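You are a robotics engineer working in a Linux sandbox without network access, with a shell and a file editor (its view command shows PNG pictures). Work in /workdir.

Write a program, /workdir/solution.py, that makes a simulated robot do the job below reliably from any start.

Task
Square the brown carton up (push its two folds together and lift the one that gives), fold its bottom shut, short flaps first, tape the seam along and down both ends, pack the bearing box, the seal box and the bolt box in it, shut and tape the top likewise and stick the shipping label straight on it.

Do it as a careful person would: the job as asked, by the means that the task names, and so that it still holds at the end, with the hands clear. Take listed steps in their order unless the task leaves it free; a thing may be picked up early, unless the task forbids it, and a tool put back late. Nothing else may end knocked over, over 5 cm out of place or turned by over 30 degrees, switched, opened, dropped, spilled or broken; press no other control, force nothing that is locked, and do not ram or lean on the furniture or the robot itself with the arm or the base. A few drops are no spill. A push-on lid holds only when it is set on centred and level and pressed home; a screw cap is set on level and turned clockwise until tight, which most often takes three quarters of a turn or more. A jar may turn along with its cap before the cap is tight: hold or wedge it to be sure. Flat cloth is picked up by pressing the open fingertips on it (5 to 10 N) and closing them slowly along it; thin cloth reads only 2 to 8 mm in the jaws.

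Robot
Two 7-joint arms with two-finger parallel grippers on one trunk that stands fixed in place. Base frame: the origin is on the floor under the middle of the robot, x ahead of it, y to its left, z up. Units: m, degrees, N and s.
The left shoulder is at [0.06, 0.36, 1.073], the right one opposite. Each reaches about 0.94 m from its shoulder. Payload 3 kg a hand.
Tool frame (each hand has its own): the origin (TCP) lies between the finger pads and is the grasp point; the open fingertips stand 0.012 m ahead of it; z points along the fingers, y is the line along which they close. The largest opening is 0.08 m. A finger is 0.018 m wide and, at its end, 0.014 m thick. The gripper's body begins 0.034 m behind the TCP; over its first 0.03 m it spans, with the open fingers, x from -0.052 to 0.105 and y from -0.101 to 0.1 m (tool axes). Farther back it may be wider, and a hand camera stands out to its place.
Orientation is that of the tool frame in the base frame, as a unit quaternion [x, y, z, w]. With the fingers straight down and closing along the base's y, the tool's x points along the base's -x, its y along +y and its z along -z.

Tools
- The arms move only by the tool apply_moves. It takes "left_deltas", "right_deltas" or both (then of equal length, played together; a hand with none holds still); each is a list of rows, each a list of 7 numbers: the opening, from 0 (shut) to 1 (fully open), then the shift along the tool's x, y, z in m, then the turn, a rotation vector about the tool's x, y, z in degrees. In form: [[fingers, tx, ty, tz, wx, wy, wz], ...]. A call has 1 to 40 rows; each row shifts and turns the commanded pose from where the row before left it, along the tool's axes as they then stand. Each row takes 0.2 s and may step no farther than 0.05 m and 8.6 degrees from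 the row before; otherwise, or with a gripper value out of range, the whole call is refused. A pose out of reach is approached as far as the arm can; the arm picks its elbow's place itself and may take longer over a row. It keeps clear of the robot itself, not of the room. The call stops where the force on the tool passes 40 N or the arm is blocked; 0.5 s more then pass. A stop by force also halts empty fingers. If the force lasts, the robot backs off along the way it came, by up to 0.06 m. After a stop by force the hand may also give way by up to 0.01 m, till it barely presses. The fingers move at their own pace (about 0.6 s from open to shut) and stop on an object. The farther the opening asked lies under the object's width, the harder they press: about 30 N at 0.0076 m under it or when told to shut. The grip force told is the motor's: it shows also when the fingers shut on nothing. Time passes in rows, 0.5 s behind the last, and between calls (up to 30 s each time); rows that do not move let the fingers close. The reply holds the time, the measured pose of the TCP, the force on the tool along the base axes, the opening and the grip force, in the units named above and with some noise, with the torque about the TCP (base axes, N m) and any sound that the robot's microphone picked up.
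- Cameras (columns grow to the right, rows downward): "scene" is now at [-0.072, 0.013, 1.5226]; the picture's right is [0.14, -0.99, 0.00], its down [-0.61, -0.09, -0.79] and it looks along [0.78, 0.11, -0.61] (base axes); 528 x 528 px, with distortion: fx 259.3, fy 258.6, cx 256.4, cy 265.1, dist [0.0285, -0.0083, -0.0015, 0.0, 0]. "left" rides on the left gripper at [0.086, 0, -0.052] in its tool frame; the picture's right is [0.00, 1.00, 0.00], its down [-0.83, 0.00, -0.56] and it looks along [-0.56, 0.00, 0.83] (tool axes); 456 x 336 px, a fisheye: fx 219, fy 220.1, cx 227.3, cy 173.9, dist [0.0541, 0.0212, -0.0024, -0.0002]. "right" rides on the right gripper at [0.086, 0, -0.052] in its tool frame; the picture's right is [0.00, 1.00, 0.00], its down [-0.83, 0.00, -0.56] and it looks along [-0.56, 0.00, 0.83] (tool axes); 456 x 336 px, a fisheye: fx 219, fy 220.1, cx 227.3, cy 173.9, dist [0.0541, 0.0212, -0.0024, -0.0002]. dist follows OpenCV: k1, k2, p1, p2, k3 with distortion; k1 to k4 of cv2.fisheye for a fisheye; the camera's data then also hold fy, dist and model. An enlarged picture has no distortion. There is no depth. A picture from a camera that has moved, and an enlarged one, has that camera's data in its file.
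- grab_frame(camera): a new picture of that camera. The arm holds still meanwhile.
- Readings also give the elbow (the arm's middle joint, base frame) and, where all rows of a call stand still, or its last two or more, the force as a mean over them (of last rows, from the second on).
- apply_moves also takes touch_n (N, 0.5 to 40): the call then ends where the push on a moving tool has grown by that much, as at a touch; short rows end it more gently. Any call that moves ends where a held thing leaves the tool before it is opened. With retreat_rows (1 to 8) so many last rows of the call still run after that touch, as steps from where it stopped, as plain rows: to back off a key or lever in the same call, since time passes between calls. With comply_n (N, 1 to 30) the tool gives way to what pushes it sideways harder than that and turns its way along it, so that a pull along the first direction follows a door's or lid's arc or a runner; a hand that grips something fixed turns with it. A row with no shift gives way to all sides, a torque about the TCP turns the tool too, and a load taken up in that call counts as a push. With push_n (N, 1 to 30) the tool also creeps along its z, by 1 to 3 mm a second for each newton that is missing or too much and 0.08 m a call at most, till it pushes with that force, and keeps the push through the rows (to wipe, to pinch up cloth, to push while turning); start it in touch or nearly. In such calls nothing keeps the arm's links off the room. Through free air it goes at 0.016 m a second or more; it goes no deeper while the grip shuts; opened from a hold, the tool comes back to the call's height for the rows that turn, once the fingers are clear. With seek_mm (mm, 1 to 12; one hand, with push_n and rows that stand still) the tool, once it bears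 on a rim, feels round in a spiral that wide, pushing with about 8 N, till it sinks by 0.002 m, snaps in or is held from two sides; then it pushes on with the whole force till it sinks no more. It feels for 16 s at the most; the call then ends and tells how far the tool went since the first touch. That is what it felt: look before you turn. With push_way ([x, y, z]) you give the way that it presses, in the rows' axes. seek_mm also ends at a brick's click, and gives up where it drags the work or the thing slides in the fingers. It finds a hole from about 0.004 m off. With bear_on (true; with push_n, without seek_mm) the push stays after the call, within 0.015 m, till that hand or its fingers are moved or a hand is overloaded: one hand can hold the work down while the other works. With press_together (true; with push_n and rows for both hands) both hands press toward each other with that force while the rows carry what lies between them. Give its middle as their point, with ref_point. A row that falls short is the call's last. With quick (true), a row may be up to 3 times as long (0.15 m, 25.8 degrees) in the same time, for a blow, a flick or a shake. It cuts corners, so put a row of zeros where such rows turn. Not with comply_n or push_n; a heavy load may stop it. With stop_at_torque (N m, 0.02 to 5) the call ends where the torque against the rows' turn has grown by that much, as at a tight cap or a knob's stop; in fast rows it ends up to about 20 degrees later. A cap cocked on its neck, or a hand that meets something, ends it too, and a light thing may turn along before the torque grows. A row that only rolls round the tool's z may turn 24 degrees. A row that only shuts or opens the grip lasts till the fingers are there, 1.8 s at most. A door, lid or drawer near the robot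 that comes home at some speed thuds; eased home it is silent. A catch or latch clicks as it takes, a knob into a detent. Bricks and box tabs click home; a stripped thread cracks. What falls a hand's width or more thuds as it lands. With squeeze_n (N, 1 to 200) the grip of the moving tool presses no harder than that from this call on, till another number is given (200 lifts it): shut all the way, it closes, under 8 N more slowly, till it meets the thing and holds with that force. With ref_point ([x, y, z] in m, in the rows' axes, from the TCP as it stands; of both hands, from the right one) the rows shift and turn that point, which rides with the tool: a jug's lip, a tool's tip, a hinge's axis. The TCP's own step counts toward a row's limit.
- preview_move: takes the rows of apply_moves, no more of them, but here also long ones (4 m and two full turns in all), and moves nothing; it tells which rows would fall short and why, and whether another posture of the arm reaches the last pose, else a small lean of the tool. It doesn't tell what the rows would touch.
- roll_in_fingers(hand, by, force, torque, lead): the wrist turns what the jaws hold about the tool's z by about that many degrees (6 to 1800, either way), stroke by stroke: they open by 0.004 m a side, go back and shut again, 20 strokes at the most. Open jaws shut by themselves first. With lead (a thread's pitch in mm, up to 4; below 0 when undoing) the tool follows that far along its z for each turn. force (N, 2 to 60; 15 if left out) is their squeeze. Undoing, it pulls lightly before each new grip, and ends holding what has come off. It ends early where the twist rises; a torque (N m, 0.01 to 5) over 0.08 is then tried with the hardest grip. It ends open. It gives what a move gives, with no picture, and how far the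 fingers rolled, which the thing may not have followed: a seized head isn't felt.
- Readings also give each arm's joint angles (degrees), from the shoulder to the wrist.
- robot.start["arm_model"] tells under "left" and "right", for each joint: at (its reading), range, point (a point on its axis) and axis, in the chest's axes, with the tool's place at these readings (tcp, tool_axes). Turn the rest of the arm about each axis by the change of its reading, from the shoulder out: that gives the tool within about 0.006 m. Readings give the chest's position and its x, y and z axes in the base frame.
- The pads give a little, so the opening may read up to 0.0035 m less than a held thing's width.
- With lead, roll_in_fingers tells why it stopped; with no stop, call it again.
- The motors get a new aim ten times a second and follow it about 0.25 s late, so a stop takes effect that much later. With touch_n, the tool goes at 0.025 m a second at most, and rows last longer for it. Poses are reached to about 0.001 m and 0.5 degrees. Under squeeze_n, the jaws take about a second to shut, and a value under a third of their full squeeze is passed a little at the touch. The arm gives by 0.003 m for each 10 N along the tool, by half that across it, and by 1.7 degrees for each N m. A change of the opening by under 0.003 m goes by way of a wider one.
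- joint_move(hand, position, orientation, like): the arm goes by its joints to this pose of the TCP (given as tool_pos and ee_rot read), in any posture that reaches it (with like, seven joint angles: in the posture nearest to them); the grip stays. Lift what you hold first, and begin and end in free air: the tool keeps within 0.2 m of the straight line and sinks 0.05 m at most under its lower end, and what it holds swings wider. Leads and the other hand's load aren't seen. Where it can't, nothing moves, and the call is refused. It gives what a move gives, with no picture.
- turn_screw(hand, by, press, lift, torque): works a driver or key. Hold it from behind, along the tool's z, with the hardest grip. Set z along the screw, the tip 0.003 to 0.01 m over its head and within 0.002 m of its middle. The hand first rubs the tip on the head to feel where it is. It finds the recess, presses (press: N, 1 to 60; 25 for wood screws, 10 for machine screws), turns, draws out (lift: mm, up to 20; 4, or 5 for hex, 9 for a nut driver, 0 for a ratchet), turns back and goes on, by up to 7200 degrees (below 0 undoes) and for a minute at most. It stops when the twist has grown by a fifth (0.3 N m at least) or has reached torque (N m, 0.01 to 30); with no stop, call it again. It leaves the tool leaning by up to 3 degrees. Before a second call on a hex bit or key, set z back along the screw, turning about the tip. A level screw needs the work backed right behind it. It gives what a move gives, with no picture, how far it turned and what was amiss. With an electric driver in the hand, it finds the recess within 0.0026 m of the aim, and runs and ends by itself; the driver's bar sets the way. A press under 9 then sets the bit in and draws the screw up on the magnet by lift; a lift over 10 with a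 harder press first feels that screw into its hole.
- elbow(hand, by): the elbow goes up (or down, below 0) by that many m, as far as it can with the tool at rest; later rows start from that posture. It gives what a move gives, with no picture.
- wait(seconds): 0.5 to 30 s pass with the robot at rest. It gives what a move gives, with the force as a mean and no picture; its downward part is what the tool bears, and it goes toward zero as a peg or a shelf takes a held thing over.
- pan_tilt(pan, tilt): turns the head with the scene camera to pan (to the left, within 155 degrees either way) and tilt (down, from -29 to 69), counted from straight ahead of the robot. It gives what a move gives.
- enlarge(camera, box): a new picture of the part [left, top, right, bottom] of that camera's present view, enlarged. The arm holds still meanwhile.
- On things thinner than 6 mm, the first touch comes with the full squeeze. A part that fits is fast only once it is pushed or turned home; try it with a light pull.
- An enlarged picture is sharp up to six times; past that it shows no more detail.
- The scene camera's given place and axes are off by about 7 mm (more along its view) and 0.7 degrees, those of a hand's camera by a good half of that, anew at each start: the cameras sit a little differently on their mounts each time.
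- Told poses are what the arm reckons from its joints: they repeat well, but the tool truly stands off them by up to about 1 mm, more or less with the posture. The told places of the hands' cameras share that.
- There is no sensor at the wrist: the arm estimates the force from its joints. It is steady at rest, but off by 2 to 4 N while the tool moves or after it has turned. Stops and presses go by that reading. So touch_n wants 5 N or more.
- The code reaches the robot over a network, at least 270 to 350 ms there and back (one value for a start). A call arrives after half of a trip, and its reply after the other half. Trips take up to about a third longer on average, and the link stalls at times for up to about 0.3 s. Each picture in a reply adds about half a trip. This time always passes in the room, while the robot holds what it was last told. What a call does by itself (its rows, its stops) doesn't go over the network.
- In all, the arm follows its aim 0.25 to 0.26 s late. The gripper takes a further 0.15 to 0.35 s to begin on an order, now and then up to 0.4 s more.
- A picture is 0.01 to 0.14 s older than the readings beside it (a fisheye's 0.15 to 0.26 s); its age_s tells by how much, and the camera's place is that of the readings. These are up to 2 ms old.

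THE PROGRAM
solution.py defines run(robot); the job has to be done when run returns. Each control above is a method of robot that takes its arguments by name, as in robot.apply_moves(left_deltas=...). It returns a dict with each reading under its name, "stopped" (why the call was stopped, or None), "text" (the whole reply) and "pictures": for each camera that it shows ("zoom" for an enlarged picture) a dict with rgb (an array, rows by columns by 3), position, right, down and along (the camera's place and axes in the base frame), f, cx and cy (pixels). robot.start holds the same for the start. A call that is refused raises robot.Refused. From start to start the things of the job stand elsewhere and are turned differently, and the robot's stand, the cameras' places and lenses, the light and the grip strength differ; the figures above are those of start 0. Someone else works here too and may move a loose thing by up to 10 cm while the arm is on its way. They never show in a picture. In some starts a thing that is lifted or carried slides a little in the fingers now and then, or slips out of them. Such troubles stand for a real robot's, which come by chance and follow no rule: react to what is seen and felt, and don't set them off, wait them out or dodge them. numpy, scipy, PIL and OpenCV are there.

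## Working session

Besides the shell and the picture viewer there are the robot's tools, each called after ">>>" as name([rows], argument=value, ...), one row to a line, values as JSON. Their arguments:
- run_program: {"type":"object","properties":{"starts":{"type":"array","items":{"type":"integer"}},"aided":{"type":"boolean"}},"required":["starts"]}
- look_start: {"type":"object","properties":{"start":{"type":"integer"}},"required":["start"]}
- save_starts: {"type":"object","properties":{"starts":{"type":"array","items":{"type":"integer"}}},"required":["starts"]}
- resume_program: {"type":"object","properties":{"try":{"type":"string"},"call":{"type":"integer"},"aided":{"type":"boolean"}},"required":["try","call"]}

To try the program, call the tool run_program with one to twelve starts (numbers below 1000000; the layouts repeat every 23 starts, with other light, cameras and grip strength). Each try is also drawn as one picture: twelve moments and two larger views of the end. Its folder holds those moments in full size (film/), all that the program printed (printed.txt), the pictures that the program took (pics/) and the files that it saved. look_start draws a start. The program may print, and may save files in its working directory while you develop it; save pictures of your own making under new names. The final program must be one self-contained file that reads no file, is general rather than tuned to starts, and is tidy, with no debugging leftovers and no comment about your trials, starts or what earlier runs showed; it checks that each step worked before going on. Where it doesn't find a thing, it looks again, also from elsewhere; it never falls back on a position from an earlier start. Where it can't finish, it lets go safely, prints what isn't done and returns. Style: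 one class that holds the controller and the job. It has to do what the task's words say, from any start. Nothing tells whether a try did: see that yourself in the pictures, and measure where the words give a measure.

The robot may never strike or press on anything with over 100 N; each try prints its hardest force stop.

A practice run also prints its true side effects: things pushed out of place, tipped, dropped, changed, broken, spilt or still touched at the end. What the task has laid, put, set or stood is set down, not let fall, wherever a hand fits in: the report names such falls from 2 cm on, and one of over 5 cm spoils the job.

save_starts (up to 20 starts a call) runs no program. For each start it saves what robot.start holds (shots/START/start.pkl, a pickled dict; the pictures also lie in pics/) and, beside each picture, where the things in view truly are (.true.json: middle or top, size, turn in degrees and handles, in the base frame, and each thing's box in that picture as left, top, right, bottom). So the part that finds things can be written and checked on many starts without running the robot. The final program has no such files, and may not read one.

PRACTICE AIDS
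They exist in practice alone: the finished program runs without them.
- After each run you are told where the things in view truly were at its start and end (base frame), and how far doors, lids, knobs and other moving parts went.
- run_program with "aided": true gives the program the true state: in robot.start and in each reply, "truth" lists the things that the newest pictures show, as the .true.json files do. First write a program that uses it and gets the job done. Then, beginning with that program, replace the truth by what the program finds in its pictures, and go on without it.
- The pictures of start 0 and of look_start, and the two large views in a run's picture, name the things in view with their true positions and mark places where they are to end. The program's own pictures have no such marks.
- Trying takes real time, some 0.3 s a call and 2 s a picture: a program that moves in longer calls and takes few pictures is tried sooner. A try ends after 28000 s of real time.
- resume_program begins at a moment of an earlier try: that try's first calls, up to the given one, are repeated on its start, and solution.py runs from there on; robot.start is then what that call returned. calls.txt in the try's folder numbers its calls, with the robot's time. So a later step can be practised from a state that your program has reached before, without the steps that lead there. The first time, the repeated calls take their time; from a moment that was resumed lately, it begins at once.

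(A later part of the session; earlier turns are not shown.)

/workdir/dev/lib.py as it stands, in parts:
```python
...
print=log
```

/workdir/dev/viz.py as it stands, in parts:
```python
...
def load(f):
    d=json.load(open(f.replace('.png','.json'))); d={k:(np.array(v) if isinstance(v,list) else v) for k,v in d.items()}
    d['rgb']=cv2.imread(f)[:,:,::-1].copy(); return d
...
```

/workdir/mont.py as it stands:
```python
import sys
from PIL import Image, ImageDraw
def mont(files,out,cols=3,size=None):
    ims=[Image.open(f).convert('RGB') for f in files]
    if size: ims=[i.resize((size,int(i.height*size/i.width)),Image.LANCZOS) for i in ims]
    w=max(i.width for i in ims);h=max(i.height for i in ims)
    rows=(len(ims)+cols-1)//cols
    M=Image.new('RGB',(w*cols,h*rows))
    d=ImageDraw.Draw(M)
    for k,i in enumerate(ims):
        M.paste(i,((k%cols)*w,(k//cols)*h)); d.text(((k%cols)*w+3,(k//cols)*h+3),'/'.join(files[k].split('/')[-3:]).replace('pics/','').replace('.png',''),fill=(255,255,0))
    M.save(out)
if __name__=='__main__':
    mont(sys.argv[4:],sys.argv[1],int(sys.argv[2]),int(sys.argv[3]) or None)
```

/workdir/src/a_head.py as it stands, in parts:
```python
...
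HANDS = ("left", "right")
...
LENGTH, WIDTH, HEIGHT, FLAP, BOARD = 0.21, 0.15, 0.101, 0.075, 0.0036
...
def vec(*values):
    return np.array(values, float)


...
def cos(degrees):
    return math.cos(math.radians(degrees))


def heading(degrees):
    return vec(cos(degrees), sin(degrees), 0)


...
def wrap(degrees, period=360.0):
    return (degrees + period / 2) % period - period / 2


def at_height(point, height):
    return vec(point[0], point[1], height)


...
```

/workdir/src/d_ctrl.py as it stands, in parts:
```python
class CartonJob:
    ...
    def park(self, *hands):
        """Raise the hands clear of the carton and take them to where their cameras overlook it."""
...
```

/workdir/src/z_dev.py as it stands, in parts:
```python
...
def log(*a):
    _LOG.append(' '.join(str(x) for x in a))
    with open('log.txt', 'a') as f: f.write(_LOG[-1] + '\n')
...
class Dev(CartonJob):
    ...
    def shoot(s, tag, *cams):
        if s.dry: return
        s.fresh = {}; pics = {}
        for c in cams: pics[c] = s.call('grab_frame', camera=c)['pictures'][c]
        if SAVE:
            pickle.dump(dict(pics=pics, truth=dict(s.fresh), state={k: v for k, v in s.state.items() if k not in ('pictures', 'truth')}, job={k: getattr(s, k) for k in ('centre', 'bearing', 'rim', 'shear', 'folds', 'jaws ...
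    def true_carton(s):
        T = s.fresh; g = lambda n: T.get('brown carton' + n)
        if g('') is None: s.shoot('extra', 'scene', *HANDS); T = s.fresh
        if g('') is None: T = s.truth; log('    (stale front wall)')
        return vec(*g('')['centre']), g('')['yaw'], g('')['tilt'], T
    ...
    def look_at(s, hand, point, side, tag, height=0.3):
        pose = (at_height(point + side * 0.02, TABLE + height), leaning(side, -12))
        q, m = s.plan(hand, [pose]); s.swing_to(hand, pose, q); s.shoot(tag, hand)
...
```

```bash
cd /workdir; cat src/g_tape.py src/h_pack.py src/j_job.py
```

```text
    # ------------------------------------------------------------------------ tape

    def gun_at(self, along, rise, lean):
        """The pose that has the gun's roller over the seam, `along` from its middle, `rise` over the rim."""
        top, across, seam = self.carton_axes()
        nose = rotation(across, lean) @ -Z
        gun_axes = np.column_stack([nose, np.cross(nose, across), -across])
        hold_point, hold_axes = self.gun_hold
        axes = gun_axes @ hold_axes.T
        return top + seam * along + Z * rise - gun_axes @ ROLLER - axes @ hold_point, axes

    def gun_way_up(self):
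        """From just above the table to upright beside the carton, rolled first so that it cannot droop."""
        return [(WORK_SPOT + vec(x, y, z), self.gun_at(0, 0, lean)[1])
                for x, y, z, lean in ((0.04, -0.26, 1.03, -90), (0.06, -0.22, 1.08, -45), (0.08, -0.18, 1.08, 0))]

    def take_gun(self):
        point, bearing = self.find_gun()
        grasp = (point, leaning(heading(bearing + 180)))
        self.gun_rest = self.gun_rest or grasp
        self.gun_hold = (np.zeros(3), leaning(-X).T)
        way = [shifted(grasp, Z * 0.22), grasp, shifted(grasp, Z * 0.1), *self.gun_way_up(),
               self.gun_at(-0.135, -0.045, 40), self.gun_at(-0.105, 0.012, 30), self.gun_at(0, 0.012, 0),
               self.gun_at(0.1, 0.012, -30), self.gun_at(0.12, -0.012, -60), self.gun_at(0.115, -0.055, -60)]
        self.swing_to("right", way[0], self.plan("right", way)[0])
        self.move(right=shifted(grasp, Z * 0.06), jaws=0.8)
        self.move(right=grasp, step=0.015)
        if not 0.018 < self.grip("right", 0.0) < 0.028:
            raise RuntimeError("the tape gun's handle is not in the hand")
        self.move(right=[shifted(grasp, Z * lift) for lift in (0.005, 0.02, 0.1)], step=0.01)
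        self.move(right=self.gun_way_up(), step=0.02, turn=6)
        self.find_gun_in_hand()

    def put_gun_back(self):
        hold_point, hold_axes = self.gun_hold
        axes = self.gun_rest[1] @ leaning(-X).T @ hold_axes.T
        rest = (self.gun_rest[0] - axes @ hold_point, axes)
        self.move(right=[*self.gun_way_up()[1::-1], shifted(rest, Z * 0.1), shifted(rest, Z * 0.02)], step=0.02, turn=6)
        self.move(right=shifted(rest, Z * 0.002), step=0.005)
        self.grip("right", 0.7)
        self.move(right=shifted(rest, Z * 0.2))
        self.gun_hold = None

    def roll_tape(self, *stations):
        """Lead the gun through stations (along, rise, lean) and count the rips of the tape it pays out."""
        self.heard.clear()
        self.move(right=[self.gun_at(*station) for station in stations], step=0.005, turn=3)
        return self.heard.count("rip")

    def tape_seam(self):
        """Hold the long flaps shut and lay one strip up one end, along the seam and down the other."""
        self.find_carton()
        self.take_gun()
        top, across, along = self.carton_axes()
        wall = LENGTH / 2 + BOARD + ROLLER_RADIUS
        both = fingertips(top + along * 0.08 + Z * (BOARD - 0.006), leaning(along, 20), HALF_FINGER)
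        self.begin("hold", left=both)
        self.move(left=shifted(both, Z * 0.07), jaws=0.45)
        self.move(left=both, step=0.01)
        self.move(right=[self.gun_at(-wall - 0.025, 0.03, 25), self.gun_at(-wall - 0.015, -0.045, 40)])
        self.roll_tape((-wall + 0.005, -0.045, 40), (-wall + 0.005, 0, 40))
        self.roll_tape((-0.113, 0.009, 35), (-0.105, 0.012, 30), (-0.06, 0.012, 10), (0, 0.012, 0))
        far = fingertips(top + across * 0.062 + Z * (BOARD - 0.009), leaning(across, 35), HALF_FINGER)
        self.move(left=[shifted(both, Z * 0.04), shifted(both, Z * 0.06 + across * 0.12),
                        shifted(far, across * 0.13 + Z * 0.1), shifted(far, across * 0.02 + Z * 0.03)])
        self.move(left=far, step=0.008, jaws=1.0)
        self.roll_tape((0.05, 0.012, -15), (0.1, 0.012, -30))
        self.roll_tape((0.111, 0.011, -40), (wall + 0.004, 0.008, -50), (wall + 0.004, -0.012, -60),
                       (wall - 0.008, -0.012, -60), (wall - 0.008, -0.052, -60))
        self.roll_tape((wall - 0.006, -0.055, -56), (wall - 0.004, -0.055, -40), (wall + 0.04, -0.04, -40))
        self.move(right=[self.gun_at(wall + 0.05, 0.03, -40), self.gun_at(0.08, 0.1, -40)])
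        self.move(left=shifted(far, across * 0.04 + Z * 0.06))
        self.put_gun_back()
        self.folds = vec(90, 90, 90, 90)

    # ------------------------------------------------------------------------ packing

    def carton_solids(self):
        """The four walls of the open carton and the flaps on them."""
        top, across, along = self.carton_axes()
        solids = []
        for side, fold, reach, half in zip((-across, across, -along, along), self.folds,
                                           (WIDTH / 2, WIDTH / 2, LENGTH / 2, LENGTH / 2),
                                           (LENGTH / 2, LENGTH / 2, WIDTH / 2, WIDTH / 2)):
            for angle, start, length in ((0, -HEIGHT, HEIGHT), (fold, 0, FLAP)):
                edge, normal = flap_axes(side, angle)
                solids.append((top + side * reach + edge * (start + length / 2) + normal * BOARD / 2,
                               np.column_stack([edge, normal, np.cross(edge, normal)]),
                               vec(length / 2, BOARD / 2, half)))
        return solids

    def obstacles(self, but=None):
        """The feeder with its label, the loose boxes and the carton, as solids."""
        centre, bearing = self.label
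        return [block(centre + heading(bearing) * FEEDER_OFFSET, bearing, FEEDER_SIZE),
                (centre, rotation(Z, bearing), vec(LABEL_LENGTH / 2, LABEL_WIDTH / 2, 0.001)), *self.carton_solids(),
                *[block(*place, BOXES[name]) for name, place in self.boxes.items() if name != but]]

    def packing_options(self, name):
        """Pairs of a grasp and a placing pose, tilted so that the hand fits between the spread flaps."""
        centre, bearing = self.boxes[name]
        length, width, height = BOXES[name]
        top, across, _ = self.carton_axes()
        grip_height = min(height + 0.001, 0.028)
        pile = at_height(top + across * PILE_OFFSET, TABLE + BOARD + sum(BOXES[other][2] for other in self.packed))
        flaps = self.carton_solids()[:4]
        obstacles, options = self.obstacles(but=name), []
        for tilt, offset in itertools.product((26, 16, 8), (0.12, 0, -0.12, -0.24)):
            place = (pile + across * offset * length + Z * grip_height, leaning(across, -tilt))
            inside = min(clearance(hand_blocks(shifted(place, Z * lift), width), flaps) for lift in (0, 0.02, 0.05))
            for turn in range(0, 360, 90 if length == width else 180) if inside > -0.003 else ():
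                azimuth = (bearing + turn + 60) % 360 - 60
                grasp = (at_height(centre + heading(azimuth) * offset * length, TABLE + grip_height),
                         leaning(heading(azimuth), -tilt))
                room = min(clearance(hand_blocks(shifted(grasp, Z * lift), width + 0.02), obstacles)
                           for lift in (0, 0.04, 0.08))
                if room > 0.004 and self.stretch("left", grasp) < FULL_STRETCH:
                    merit = min(room, inside, 0.012) - abs(offset) * 0.02 - abs(azimuth - 90) * 2e-5
                    options.append((merit, self.carrying_way(grasp, place, azimuth, tilt)))
        return [way for _, way in sorted(options, key=lambda option: -option[0])]

    def carrying_way(self, grasp, place, azimuth, tilt):
        """From a grasp over the flaps to the placing pose, turning the way that the wrist can."""
        start, goal = (at_height(pose[0], self.rim + 0.135) for pose in (grasp, place))
        over = [(start + (goal - start) * k, leaning(heading(azimuth + (self.bearing - azimuth) * k), -tilt))
                for k in np.linspace(0, 1, 5)]
        return [grasp, *over, place]

    def drag_options(self, name):
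        """Straight drags of a box under the fingertips, those that end nearest the picking spot first."""
        def pressing(point):
            away = unit(at_height(point - self.models["left"]["point"][0], 0))
            for lean in range(0, 42, 2):
                pose = fingertips(at_height(point, TABLE + BOXES[name][2]), leaning(away, -lean), -HALF_FINGER)
                if self.stretch("left", shifted(pose, -Z * 0.003)) < FULL_STRETCH:
                    return pose
            return None

        centre, bearing = self.boxes[name]
        obstacles = self.obstacles(but=name)
        goals = [centre + heading(angle) * distance
                 for angle in range(0, 360, 12) for distance in (0.03, 0.055, 0.08, 0.11)]
        for goal in sorted(goals, key=lambda goal: np.linalg.norm(at_height(goal, 0) - PICKING_SPOT)):
            points = np.linspace(centre, goal, 6)
            if clearance([block(point, bearing, BOXES[name]) for point in points[1:]], obstacles) < 0.008:
                continue
            for offset in (0, 0.18, -0.18):
                way = [pressing(point + heading(bearing) * BOXES[name][0] * offset) for point in points]
                if all(way) and all(clearance(hand_blocks(pose, 0.02), obstacles) > 0.002 for pose in way):
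                    yield way
                    break

    def drag_box(self, name):
        """Draw a box that cannot be gripped where it stands toward the picking spot."""
        for way in itertools.islice(self.drag_options(name), 6):
            hover = shifted(way[0], Z * 0.16)
            posture, margin = self.plan("left", [hover, *way, shifted(way[-1], Z * 0.16)])
            if margin > 0:
                self.swing_to("left", hover, posture)
                self.move(left=shifted(way[0], Z * 0.012), jaws=0.25)
                self.move(left=[shifted(pose, -Z * 0.002) for pose in way], step=0.005)
                self.move(left=shifted(way[-1], Z * 0.01), step=0.004)
                self.move(left=shifted(way[-1], Z * 0.16))
                self.boxes[name] = (way[-1][0], self.boxes[name][1])
                return
        raise RuntimeError(f"there is no way to reach the {name}")

    def pack_box(self, name):
        """Put a box on the pile in the middle of the carton."""
        width = BOXES[name][1]
        self.find_carton()
        self.stand_aside("right")
        for _ in range(6):
            self.find_box(name)
            for grasp, *carry, place in self.packing_options(name)[:8]:
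                posture, margin = self.plan("left", [carry[0], grasp, *carry, place])
                if margin > 0:
                    break
            else:
                self.drag_box(name)
                continue
            self.swing_to("left", carry[0], posture)
            self.move(left=shifted(grasp, Z * 0.04), jaws=min(1.0, (width + 0.02) / SPAN))
            self.move(left=grasp, step=0.01)
            if abs(self.grip("left", 0.0) - width) > 0.005:
                raise RuntimeError(f"the {name} is not in the hand")
            self.move(left=shifted(grasp, Z * 0.02), step=0.01)
            self.move(left=carry)
            self.move(left=shifted(place, Z * 0.012), step=0.015)
            self.move(left=place, step=0.003)
            self.grip("left", (width + 0.012) / SPAN)
            self.move(left=carry[-1], step=0.02)
            self.packed.append(name)
            del self.boxes[name]
            return
        raise RuntimeError(f"the {name} cannot be gripped")

    # ------------------------------------------------------------------------ the job

    def steps(self):
        return [
            ("bringing the carton to the work spot", self.slide_flat_carton),
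            ("opening the carton", self.open_carton),
            ("squaring its corners", self.true_corners),
            ("standing it bottom up", self.stand_bottom_up),
            ("folding the short bottom flaps", self.fold_short_flaps),
            ("folding the long bottom flaps", self.fold_long_flaps),
            ("taping the bottom", self.tape_seam),
            ("turning the carton upright", self.turn_upright),
            ("spreading the top flaps", self.spread_long_flaps),
            *[(f"packing the {name}", lambda name=name: self.pack_box(name)) for name in BOXES],
            ("raising the top flaps", self.raise_long_flaps),
            ("folding the short top flaps", self.fold_short_flaps),
            ("folding the long top flaps", self.fold_long_flaps),
            ("taping the top", self.tape_seam),
        ]
```

```bash
cd /workdir; cat src/z_dev.py build.py; cat lg.sh last.sh dry.sh
```

```text
# ============================================================================ development only
import pickle, base64, time, os
np.set_printoptions(precision=4, suppress=True, linewidth=170)
_LOG = []
def log(*a):
    _LOG.append(' '.join(str(x) for x in a))
    with open('log.txt', 'a') as f: f.write(_LOG[-1] + '\n')
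SKIP = ('robot', 'state', 'models', 'dry')
class Dev(CartonJob):
    def __init__(s, robot):
        super().__init__(robot); s.dry = hasattr(type(robot), 'report'); s.truth = {}; s.fresh = {}; s.npic = 0; s.take(robot.start)
    def take(s, r):
        tr = r.get('truth')
        if tr:
            for t in (tr['things'] if isinstance(tr, dict) else tr): s.truth[t['name']] = t; s.fresh[t['name']] = t
    def call(s, control, **kw):
        r = super().call(control, **kw); s.take(r)
        extra = [l for l in r['text'].split('\n') if l and not l.startswith(('t:', 'left_', 'right_', 'chest', 'head ', 'stops so far'))]
        if control in ('apply_moves', 'joint_move', 'elbow') and extra: log('      TEXT', extra)
        return r
    def where(s):
        import sys
        f = sys._getframe(2)
        while f.f_code.co_name in ('move', 'move_both', 'begin', 'swing_to', 'grip', 'roll_tape'): f = f.f_back
        return f'{f.f_code.co_name[:14]}:{f.f_lineno}'
    def line(s, hands):
        tag = s.where()
        if s.dry:
            t = s.robot.st; hh = clearance(*[hand_blocks(s.aim[h], s.jaws[h] * SPAN) for h in HANDS]); bad = min(t['lm'], t['rm']) < 20 or t['gap'] < .015 or min(t['lq4'], t['rq4']) < 48 or t['err'] > .001 or t['ely'] > .45
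            o = s.robot.report(f'{tag:20s}'); return log(o, f'hh {hh*1000:.0f}') if bad else None
        L = s.state
        log(f'  {tag:20s} t{L["t"]:.0f}', *[f"| {h[0]} {np.round(np.array(L[h+'_tool_pos'])*1000).astype(int)} e{np.round(s.give(h)*1000,1)} F{np.round(L[h+'_force']).astype(int)} o{L[h+'_opening']*1000:.0f}" for h in hands], s.flaps() if VERBOSE else '')
    def flaps(s):
        g = lambda n: s.truth.get('brown carton ' + n, {}).get('now')
        k = 'bottom' if s.rim > 0.9 else 'top'
        return f"w{g('left wall')} {[g(f'{w} {k} flap') for w in ('front', 'back', 'left', 'right')]}".replace(' ', '')
    def move(s, left=None, right=None, **kw):
        try: super().move(left, right, **kw)
        finally: s.line([h for h, w in zip(HANDS, (left, right)) if w])
    def grip(s, hand, jaws, **kw):
        o = super().grip(hand, jaws, **kw); s.line([hand]); return o
    def swing_to(s, hand, pose, posture):
        if posture is None: posture = s.state[hand + '_joint angles']
        super().swing_to(hand, pose, posture)
        if s.dry: s.robot.reset()
        elif s.where()[:4] != 'park': log(f'  {s.where():20s} jm {hand}', np.round(s.state[hand + '_joint angles']).astype(int))
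    def plan(s, hand, way):
        t = time.time(); q, m = super().plan(hand, way); len(way) > 1 and log('    plan', hand, None if q is None else np.round(q).astype(int), f'margin {m:.0f} cpu {time.time()-t:.1f}'); return q, m
    def shoot(s, tag, *cams):
        if s.dry: return
        s.fresh = {}; pics = {}
        for c in cams: pics[c] = s.call('grab_frame', camera=c)['pictures'][c]
        if SAVE:
            pickle.dump(dict(pics=pics, truth=dict(s.fresh), state={k: v for k, v in s.state.items() if k not in ('pictures', 'truth')}, job={k: getattr(s, k) for k in ('centre', 'bearing', 'rim', 'shear', 'folds', 'jaws')}), open(f'see_{s.npic:03d}_{tag}.pkl', 'wb')); s.npic += 1
    def true_carton(s):
        T = s.fresh; g = lambda n: T.get('brown carton' + n)
        if g('') is None: s.shoot('extra', 'scene', *HANDS); T = s.fresh
        if g('') is None: T = s.truth; log('    (stale front wall)')
        return vec(*g('')['centre']), g('')['yaw'], g('')['tilt'], T
    def find_flat_carton(s):
        s.park(); s.shoot('flat', *HANDS)
        if s.dry: return
        c, yaw, _, _ = s.true_carton(); s.bearing = yaw + 90; s.centre = at_height(c - heading(s.bearing + 90) * 0.075, 0); log('    flat', s.centre, s.bearing)
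    def find_lying_carton(s):
        s.park(); s.shoot('lying', *HANDS)
        if s.dry: return
        c, yaw, tilt, T = s.true_carton(); s.bearing = yaw + 90; s.centre = at_height(c, 0); s.shear = s.truth['brown carton left wall']['now']; log('    lying', s.centre, s.bearing, s.shear, 'tilt', tilt)
    def find_carton(s):
        s.park(); s.shoot('stand', *HANDS)
        if s.dry: return
        c, yaw, tilt, T = s.true_carton(); s.bearing = wrap(yaw + 90 - 45, 180) + 45; s.centre = at_height(c + heading(s.bearing) * 0.0768 * np.sign(heading(s.bearing) @ (s.centre - c)), 0)
        a = s.truth['brown carton left wall']['now']
        back = T.get('brown carton back wall')
        if back: s.centre = at_height((c + back['centre']) / 2, 0)
        k = 'bottom' if s.rim > 0.9 else 'top'; f = [s.truth.get(f'brown carton {w} {k} flap', {}).get('now', 0) for w in ('front', 'back', 'left', 'right')]
        if heading(s.bearing) @ (s.centre - c) < 0: f[:2] = f[1], f[0]
        s.folds = vec(*f); log('    stand', s.centre, s.bearing, 'z', c[2], 'tilt', tilt, 'shear', a, 'folds', s.folds)
    def look_at(s, hand, point, side, tag, height=0.3):
        pose = (at_height(point + side * 0.02, TABLE + height), leaning(side, -12))
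        q, m = s.plan(hand, [pose]); s.swing_to(hand, pose, q); s.shoot(tag, hand)
    def find_gun(s):
        s.park(); s.look_at('right', vec(0.72, -0.36, 0), -X, 'gun')
        if s.dry: return vec(0.724, -0.379, 0.769), 10
        g = s.truth['blue tape gun']; log('    gun', g['handles'], g['yaw'], g['tilt']); return vec(*g['handles'][0]) + heading(g['yaw']) * 0.06, g['yaw']
    def find_gun_in_hand(s):
        s.shoot('held', 'right')
        if not s.dry:
            g = s.truth['blue tape gun']; p, R = s.measured('right'); log('    gun in hand: handle', R.T @ (g['handles'][0] - p), 'centre', R.T @ (g['centre'] - p))
    def find_box(s, name):
        s.look_at('left', vec(0.72, 0.27, 0), -X, 'boxes', 0.33)
        if s.dry:
            s.label = (vec(.815, .335, .815), 0)
            for n, p in zip(BOXES, ((.65, .34), (.66, .24), (.91, .175))):
                if n not in s.packed: s.boxes.setdefault(n, (vec(*p, 0), 87))
            return
        T = s.truth; s.label = (vec(*T['shipping label']['centre']), T['shipping label']['yaw'] + 90)
        s.boxes = {n: (at_height(T[n]['centre'], 0), T[n]['yaw']) for n in BOXES if n not in s.packed}
        log('    boxes', {n[:4]: (T[n]['centre'], T[n]['yaw'], T[n]['tilt']) for n in BOXES}, 'feeder', T['label feeder']['centre'])
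def run(robot):
    job = Dev(robot)
    if STATE: job.__dict__.update(pickle.loads(base64.b64decode(STATE)))
    for i, (name, step) in enumerate(job.steps()):
        if i < FIRST or i > LAST: continue
        log(f'== {i} {name} t={job.state["t"]}')
        pickle.dump({k: v for k, v in job.__dict__.items() if k not in SKIP}, open(f'state_{i}_{job.state["t"]}.pkl', 'wb'))
        try: (EXPERIMENT.get(i) or (lambda j: step()))(job)
        except RuntimeError as e: log('FAILED', e, {h: np.round(job.state[h + '_joint angles']).astype(int) for h in HANDS}); job.shoot('fail', 'scene', *HANDS); return
    log(f'== {i + 1 if LAST >= i else LAST + 1} end t={job.state["t"]}')
    pickle.dump({k: v for k, v in job.__dict__.items() if k not in SKIP}, open(f'state_{min(i, LAST) + 1}_{job.state["t"]}.pkl', 'wb'))
EXPERIMENT = {}
#!/usr/bin/env python3
"""build.py [--from TRY STEP] [--to STEP] [--exp file] [--dev file] [--final] [--nosave] [--quiet]: puts src/ together as solution.py"""
import sys, glob, base64, re, py_compile
a=sys.argv[1:]; opt=lambda k,n=1:a[a.index(k)+1:a.index(k)+1+n] if k in a else None
src=''.join(open(f).read() for f in sorted(glob.glob('/workdir/src/[a-j]_*.py')))
if '--final' in a: src+=open('/workdir/src/k_run.py').read()
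else:
    state,first='',0
    if opt('--from',2):
        t,first=opt('--from',2); d=glob.glob(f'/workdir/runs/{int(t):03d}_*')[0]; f=glob.glob(f'{d}/state_{first}_*.pkl')[0]
        state=base64.b64encode(open(f,'rb').read()).decode(); tt=float(f.split('_')[-1][:-4])
        calls=[l.split() for l in open(d+'/calls.txt') if re.match(r'\s*\d+ ',l)]
        n=min(calls,key=lambda c:abs(float(c[1])-tt)); print('resume',d.split('/')[-1],'call',n)
    if opt('--first'): first=opt('--first')[0]
    src+=open('/workdir/src/'+(opt('--dev') or ['z_dev.py'])[0]).read()
    src+=f"STATE={state!r}\nFIRST,LAST={first},{(opt('--to') or [99])[0]}\nSAVE={'--nosave' not in a}\nVERBOSE={'--quiet' not in a}\n"
    if opt('--exp'): src+=open(opt('--exp')[0]).read()
open('/workdir/solution.py','w').write(src); py_compile.compile('/workdir/solution.py',doraise=True)
#!/bin/bash
cd $(/workdir/last.sh $2); cat log.txt | cut -c1-${1:-220}; tail -5 printed.txt | grep -i -B3 -A3 error
#!/bin/bash
ls -d /workdir/runs/*/ | sort -V | tail -${1:-1} | head -1
#!/bin/bash
cd /tmp; rm -f log.txt; python3 - "$@" <<'P'
import sys,runpy; sys.path.insert(0,'/workdir/dev'); import dry, numpy as np
G=runpy.run_path('/workdir/solution.py'); Dev=G['Dev']; G=Dev.move.__globals__; r=dry.Dry()
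Dev.give=lambda s,h:np.array([0,.01 if h=='left' else -.01,0])
op=Dev.pack_box
def pack(s,n): r.held=G['BOXES'][n][1]; op(s,n); r.held=.022
Dev.pack_box=pack
try: G['run'](r)
finally: print(open('log.txt').read())
P
```

```bash
cd /workdir; ./build.py
```

```text
(no output)
```

>>> run_program(starts=[9], aided=true)

```text
start 9: the program crashed; ended at 10 s after 8 calls; force stops 0; side effects: none; picture: runs/042_start9/film.png
truly, at the start (base frame, m): bearing box middle [0.65, 0.34, 0.752], turned -93.0 degrees; brown carton inside top [0.685, 0.06, 0.818], turned -90.0 degrees; seal box middle [0.66, 0.24, 0.75], turned -86.0 degrees; bolt box middle [0.91, 0.175, 0.757], turned -93.0 degrees; shipping label middle [0.815, 0.335, 0.815], turned -90.0 degrees; brown carton back bottom flap middle [0.641, -0.09, 0.751], turned to 0.0 degrees (shut 90.0, open 0.0); brown carton right bottom flap middle [0.645, -0.12, 0.744], turned to -0.0 degrees (shut 90.0, open 0.0); brown carton front bottom flap middle [0.641, 0.06, 0.742], turned to 0.0 degrees (shut 90.0, open 0.0); brown carton left bottom flap middle [0.645, 0.09, 0.748], turned to 0.0 degrees (shut 90.0, open 0.0); brown carton back wall middle [0.73, -0.09, 0.751], turned to 178.0 degrees (shut 90.0, open 0.0); brown carton left wall middle [0.73, 0.09, 0.748], turned to 2.0 degrees (shut 90.0, open 0.0); brown carton back top flap middle [0.819, -0.09, 0.751], turned to 0.0 degrees (shut 90.0, open 0.0); brown carton front top flap middle [0.819, 0.06, 0.742], turned to 0.0 degrees (shut 90.0, open 0.0); brown carton left top flap middle [0.815, 0.09, 0.748], turned to 0.0 degrees (shut 90.0, open 0.0); blue tape gun middle [0.754, -0.356, 0.769], turned 10.0 degrees
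truly, at the end (base frame, m): bearing box middle [0.65, 0.34, 0.752], turned -93.0 degrees; brown carton inside top [0.685, 0.06, 0.818], turned -90.0 degrees; seal box middle [0.66, 0.24, 0.75], turned -86.0 degrees; bolt box middle [0.91, 0.175, 0.757], turned -93.0 degrees; shipping label middle [0.815, 0.335, 0.815], turned -90.0 degrees; brown carton left bottom flap middle [0.645, 0.09, 0.748], turned to 0.0 degrees (shut 90.0, open 0.0); brown carton front bottom flap middle [0.641, 0.06, 0.742], turned to 0.0 degrees (shut 90.0, open 0.0); brown carton back bottom flap middle [0.641, -0.09, 0.751], turned to 0.0 degrees (shut 90.0, open 0.0); brown carton left wall middle [0.73, 0.09, 0.748], turned to 2.0 degrees (shut 90.0, open 0.0)
truly, parts that move: brown carton back bottom flap turns from 90 (shut) to 0 (open) degrees: 0 at the start, 0 to 0 on the way, 0 at the end; brown carton right bottom flap turns from 90 (shut) to 0 (open) degrees: -0 at the start, -0 to -0 on the way, -0 at the end; brown carton front bottom flap turns from 90 (shut) to 0 (open) degrees: 0 at the start, 0 to 0 on the way, 0 at the end; brown carton left bottom flap turns from 90 (shut) to 0 (open) degrees: 0 at the start, 0 to 0 on the way, 0 at the end; brown carton back wall turns from 90 (shut) to 0 (open) degrees: 178 at the start, 178 to 178 on the way, 178 at the end; brown carton left wall turns from 90 (shut) to 0 (open) degrees: 2 at the start, 2 to 2 on the way, 2 at the end; brown carton back top flap turns from 90 (shut) to 0 (open) degrees: 0 at the start, 0 to 0 on the way, 0 at the end; brown carton front top flap turns from 90 (shut) to 0 (open) degrees: 0 at the start, 0 to 0 on the way, 0 at the end
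Traceback (most recent call last):
  File "solution.py", line 918, in run
    try: (EXPERIMENT.get(i) or (lambda j: step()))(job)
         ~~~~~~~~~~~~~~~~~~~~~~~~~~~~~~~~~~~~~~~~~^^^^^
  File "solution.py", line 918, in <lambda>
    try: (EXPERIMENT.get(i) or (lambda j: step()))(job)
                                          ~~~~^^
  File "solution.py", line 411, in slide_flat_carton
    self.find_flat_carton()
    ~~~~~~~~~~~~~~~~~~~~~^^
  File "solution.py", line 875, in find_flat_carton
    c, yaw, _, _ = s.true_carton(); s.bearing = yaw + 90; s.centre = at_height(c - heading(s.bearing + 90) * 0.075, 0); log('    flat', s.centre, s.bearing)
                   ~~~~~~~~~~~~~^^
  File "solution.py", line 871, in true_carton
    return vec(*g('')['centre']), g('')['yaw'], g('')['tilt'], T
                ~~~~~^^^^^^^^^^
TypeError: 'NoneType' object is not subscriptable
```

```bash
cd /workdir; ls runs/042_start9; cat runs/042_start9/log.txt; python3 -c "
import pickle,glob
for f in sorted(glob.glob('runs/042_start9/see*.pkl')):
    d=pickle.load(open(f,'rb')); print(f,[ (k) for k in d['truth']])
    print([v for k,v in d['truth'].items() if 'carton' in k][:3])
"; grep -n "truth" dev/lib.py | head
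```

```text
calls.txt
film
film.png
log.txt
pics
printed.txt
see_000_flat.pkl
see_001_extra.pkl
solution.py
state_0_0.0.pkl
== 0 bringing the carton to the work spot t=0.0
      TEXT ["left joints allow a turn about the tool's z of: [260.0, -170.0]", "right joints allow a turn about the tool's z of: [80.0, -240.0]"]
  park:384             t1 | l [ 434  361 1087] e[-0.3  0.1  0.5] F[-1  2 -2] o80 | r [ 520  -67 1086] e[-0.5  0.  -0.1] F[-1  1  0] o80 w2.0[0.0,0.0,0.0,-0.0]
    (stale front wall)
runs/042_start9/see_000_flat.pkl ['bearing box', 'brown carton inside', 'seal box', 'bolt box', 'shipping label', 'brown carton left bottom flap', 'brown carton front bottom flap', 'brown carton back bottom flap', 'brown carton left wall']
[{'name': 'brown carton inside', 'top': [0.685, 0.06, 0.818], 'size': [0.198, 0.138], 'yaw': -90.0}, {'name': 'brown carton left bottom flap', 'centre': [0.645, 0.09, 0.748], 'handles': [[0.615, 0.066, 0.749]], 'moves': 'turns', 'axis': [0.0, -1.0, 0.03], 'pivot': [0.683, 0.09, 0.748], 'now': 0.0, 'shut_open': [90.0, 0.0]}, {'name': 'brown carton front bottom flap', 'centre': [0.641, 0.06, 0.742], 'handles': [[0.611, 0.094, 0.742]], 'moves': 'turns', 'axis': [0.0, 1.0, 0.0], 'pivot': [0.679, 0.06, 0.742], 'now': 0.0, 'shut_open': [90.0, 0.0]}]
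runs/042_start9/see_001_extra.pkl ['bearing box', 'brown carton inside', 'seal box', 'bolt box', 'shipping label', 'brown carton left bottom flap', 'brown carton front bottom flap', 'brown carton back bottom flap', 'brown carton left wall']
[{'name': 'brown carton inside', 'top': [0.685, 0.06, 0.818], 'size': [0.198, 0.138], 'yaw': -90.0}, {'name': 'brown carton left bottom flap', 'centre': [0.645, 0.09, 0.748], 'handles': [[0.615, 0.066, 0.749]], 'moves': 'turns', 'axis': [0.0, -1.0, 0.03], 'pivot': [0.683, 0.09, 0.748], 'now': 0.0, 'shut_open': [90.0, 0.0]}, {'name': 'brown carton front bottom flap', 'centre': [0.641, 0.06, 0.742], 'handles': [[0.611, 0.094, 0.742]], 'moves': 'turns', 'axis': [0.0, 1.0, 0.0], 'pivot': [0.679, 0.06, 0.742], 'now': 0.0, 'shut_open': [90.0, 0.0]}]
20:        s.truth={}; s.upd(robot.start); s.cmd={h:s.meas(h) for h in('left','right')}
23:        tr=r.get('truth')
25:            for t in (tr['things'] if isinstance(tr,dict) else tr): s.truth[t['name']]=t
100:        T=s.truth; g=lambda n:T.get('brown carton '+n,{}).get('now')
```

```bash
cd /workdir; python3 -c "
import pickle,glob,json
d=pickle.load(open('runs/042_start9/see_000_flat.pkl','rb'))
for k,v in d['truth'].items(): print(v)
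print()
for t in json.load(open(glob.glob('shots/9/**/*scene.true.json',recursive=True)[0]))['things'] if 0 else []: pass
print(glob.glob('shots/9/**',recursive=True))
"; sed -n 95,110p dev/lib.py; ls runs/042_start9/pics; python3 mont.py /tmp/a.png 3 500 runs/042_start9/pics/*00[5-9]*.png
```

```text
{'name': 'bearing box', 'centre': [0.65, 0.34, 0.752], 'size': [0.056, 0.056, 0.024], 'yaw': -93.0, 'tilt': 0, 'foot_top_z': [0.74, 0.764]}
{'name': 'brown carton inside', 'top': [0.685, 0.06, 0.818], 'size': [0.198, 0.138], 'yaw': -90.0}
{'name': 'seal box', 'centre': [0.66, 0.24, 0.75], 'size': [0.052, 0.052, 0.02], 'yaw': -86.0, 'tilt': 0, 'foot_top_z': [0.74, 0.76]}
{'name': 'bolt box', 'centre': [0.91, 0.175, 0.757], 'size': [0.085, 0.045, 0.034], 'yaw': -93.0, 'tilt': 0, 'foot_top_z': [0.74, 0.774]}
{'name': 'shipping label', 'centre': [0.815, 0.335, 0.815], 'size': [0.076, 0.114, 0.0], 'yaw': -90.0, 'tilt': 0, 'foot_top_z': [0.814, 0.816]}
{'name': 'brown carton left bottom flap', 'centre': [0.645, 0.09, 0.748], 'handles': [[0.615, 0.066, 0.749]], 'moves': 'turns', 'axis': [0.0, -1.0, 0.03], 'pivot': [0.683, 0.09, 0.748], 'now': 0.0, 'shut_open': [90.0, 0.0]}
{'name': 'brown carton front bottom flap', 'centre': [0.641, 0.06, 0.742], 'handles': [[0.611, 0.094, 0.742]], 'moves': 'turns', 'axis': [0.0, 1.0, 0.0], 'pivot': [0.679, 0.06, 0.742], 'now': 0.0, 'shut_open': [90.0, 0.0]}
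{'name': 'brown carton back bottom flap', 'centre': [0.641, -0.09, 0.751], 'handles': [[0.611, -0.124, 0.751]], 'moves': 'turns', 'axis': [0.0, -1.0, 0.0], 'pivot': [0.679, -0.09, 0.751], 'now': 0.0, 'shut_open': [90.0, 0.0]}
{'name': 'brown carton left wall', 'centre': [0.73, 0.09, 0.748], 'moves': 'turns', 'axis': [-1.0, 0.0, 0.0], 'pivot': [0.73, 0.015, 0.749], 'now': 2.0, 'shut_open': [90.0, 0.0]}

['shots/9/', 'shots/9/start.pkl', 'shots/9/pics', 'shots/9/pics/000_scene.png', 'shots/9/pics/000_left.json', 'shots/9/pics/000_left.png', 'shots/9/pics/000_scene.json', 'shots/9/pics/000_scene.true.json', 'shots/9/pics/000_right.true.json', 'shots/9/pics/000_right.png', 'shots/9/pics/000_left.true.json', 'shots/9/pics/000_right.json']
    def show(s,tag='',hs=('left','right')):
        L=s.last
        print(tag,'t',L['t'],*[f"| {h[0]} p{np.array(L[h+'_tool_pos'])} e{np.round((np.array(L[h+'_tool_pos'])-s.cmd[h][0])*1000,1)} F{np.array(L[h+'_force'])} o{L[h+'_opening']}" for h in hs])
    def arms(s,tag=''): print('   ',tag,*[f"{h[0]} q{np.round(s.last[h+'_joint angles']).astype(int)} el{np.array(s.last[h+'_elbow'])}" for h in('left','right')])
    def carton(s):
        T=s.truth; g=lambda n:T.get('brown carton '+n,{}).get('now')
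        print('    walls',g('left wall'),g('right wall'),'bot LRFB',[g(f'{w} bottom flap') for w in('left','right','front','back')],'top',[g(f'{w} top flap') for w in('left','right','front','back')],[T.get('brown carton',{}).get(k) for k in('centre','yaw','tilt')])
_LOG=[]
def log(*a):
    _LOG.append(' '.join(str(x) for x in a)); open('log.txt','w').write('\n'.join(_LOG)+'\n')
print=log
000_left.json
000_left.png
000_right.json
000_right.png
000_scene.json
000_scene.png
005_left.json
005_left.png
006_right.json
006_right.png
007_scene.json
007_scene.png
008_left.json
008_left.png
009_right.json
009_right.png
```

View /tmp/a.png

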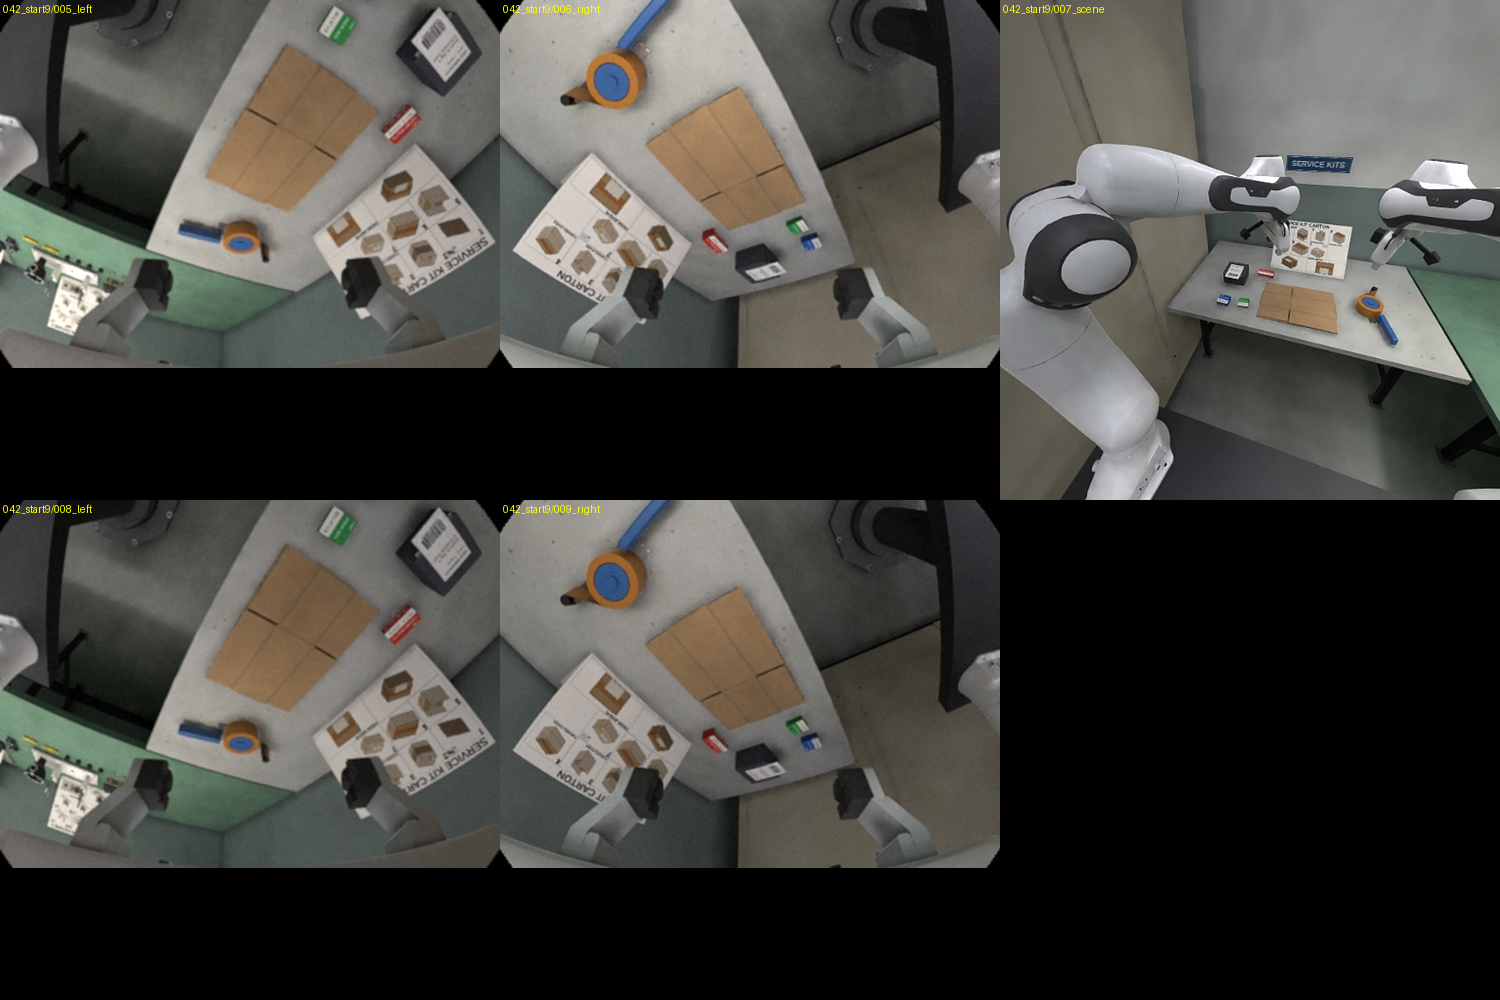

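```bash
cd /workdir; python3 - <<'P'
s=open('src/z_dev.py').read()
a=s.index("    def true_carton(s):"); b=s.index("    def look_at(s")
new='''    def hinges(s, *walls):
        return [(w, e, vec(*t['pivot']), vec(*t['axis'])) for w in walls for e in ('top', 'bottom') for t in [s.fresh.get(f'brown carton {w} {e} flap')] if t]
    def true_lying(s, shear):
        H = s.hinges('front', 'back'); out = []
        s.bearing = float(np.mean([wrap(math.degrees(math.atan2(a[1], a[0])) - 90, 180) for _, _, _, a in H]))
        for w, e, p, a in H: out.append(p + heading(s.bearing) * (0.051 if e == 'bottom' else -0.051) + (heading(s.bearing + 90) * WIDTH * cos(shear) if w == 'back' else 0))
        return at_height(np.mean(out, axis=0), 0)
    def find_flat_carton(s):
        s.park(); s.shoot('flat', *HANDS)
        if s.dry: return
        s.centre = s.true_lying(0) - heading(s.bearing + 90) * 0.075; log('    flat', s.centre, s.bearing)
    def find_lying_carton(s):
        s.park(); s.shoot('lying', *HANDS)
        if s.dry: return
        s.shear = s.fresh['brown carton left wall']['now'] if 'brown carton left wall' in s.fresh else 180 - s.fresh['brown carton back wall']['now']
        s.centre = s.true_lying(s.shear); log('    lying', s.centre, s.bearing, s.shear, [(w, e, p) for w, e, p, a in s.hinges('front', 'back')])
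    def find_carton(s):
        s.park(); s.shoot('stand', *HANDS)
        if s.dry: return
        H = s.hinges('front', 'back') or s.hinges('left', 'right')
        s.bearing = float(np.mean([wrap(math.degrees(math.atan2(a[1], a[0])) - (90 if w in ('front', 'back') else 0) - 45, 180) + 45 for w, _, _, a in H]))
        out = []; flip = False
        for w, e, p, a in H:
            d = heading(s.bearing) * WIDTH / 2 if w in ('front', 'back') else heading(s.bearing + 90) * LENGTH / 2
            g = np.sign(d @ (s.centre - p)); out.append(p + d * g)
            if w in ('front', 'back'): flip = (g > 0) != (w == 'front')
        s.centre = at_height(np.mean(out, axis=0), 0)
        k = 'bottom' if s.rim > 0.9 else 'top'; f = [s.truth.get(f'brown carton {w} {k} flap', {}).get('now', 0) for w in ('front', 'back', 'left', 'right')]
        if flip: f[:2] = f[1], f[0]
        s.folds = vec(*f); log('    stand', s.centre, s.bearing, 'z', [p[2] for _, _, p, _ in H], 'shear', s.truth['brown carton left wall']['now'], 'folds', s.folds)
'''
open('src/z_dev.py','w').write(s[:a]+new+s[b:])
s=open('src/z_dev.py').read()
s=s.replace("'chest', 'head ', 'stops so far')","'chest', 'head ', 'stops so far', 'left joints', 'right joints')")
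open('src/z_dev.py','w').write(s)
P
./build.py
```

```text
(no output)
```

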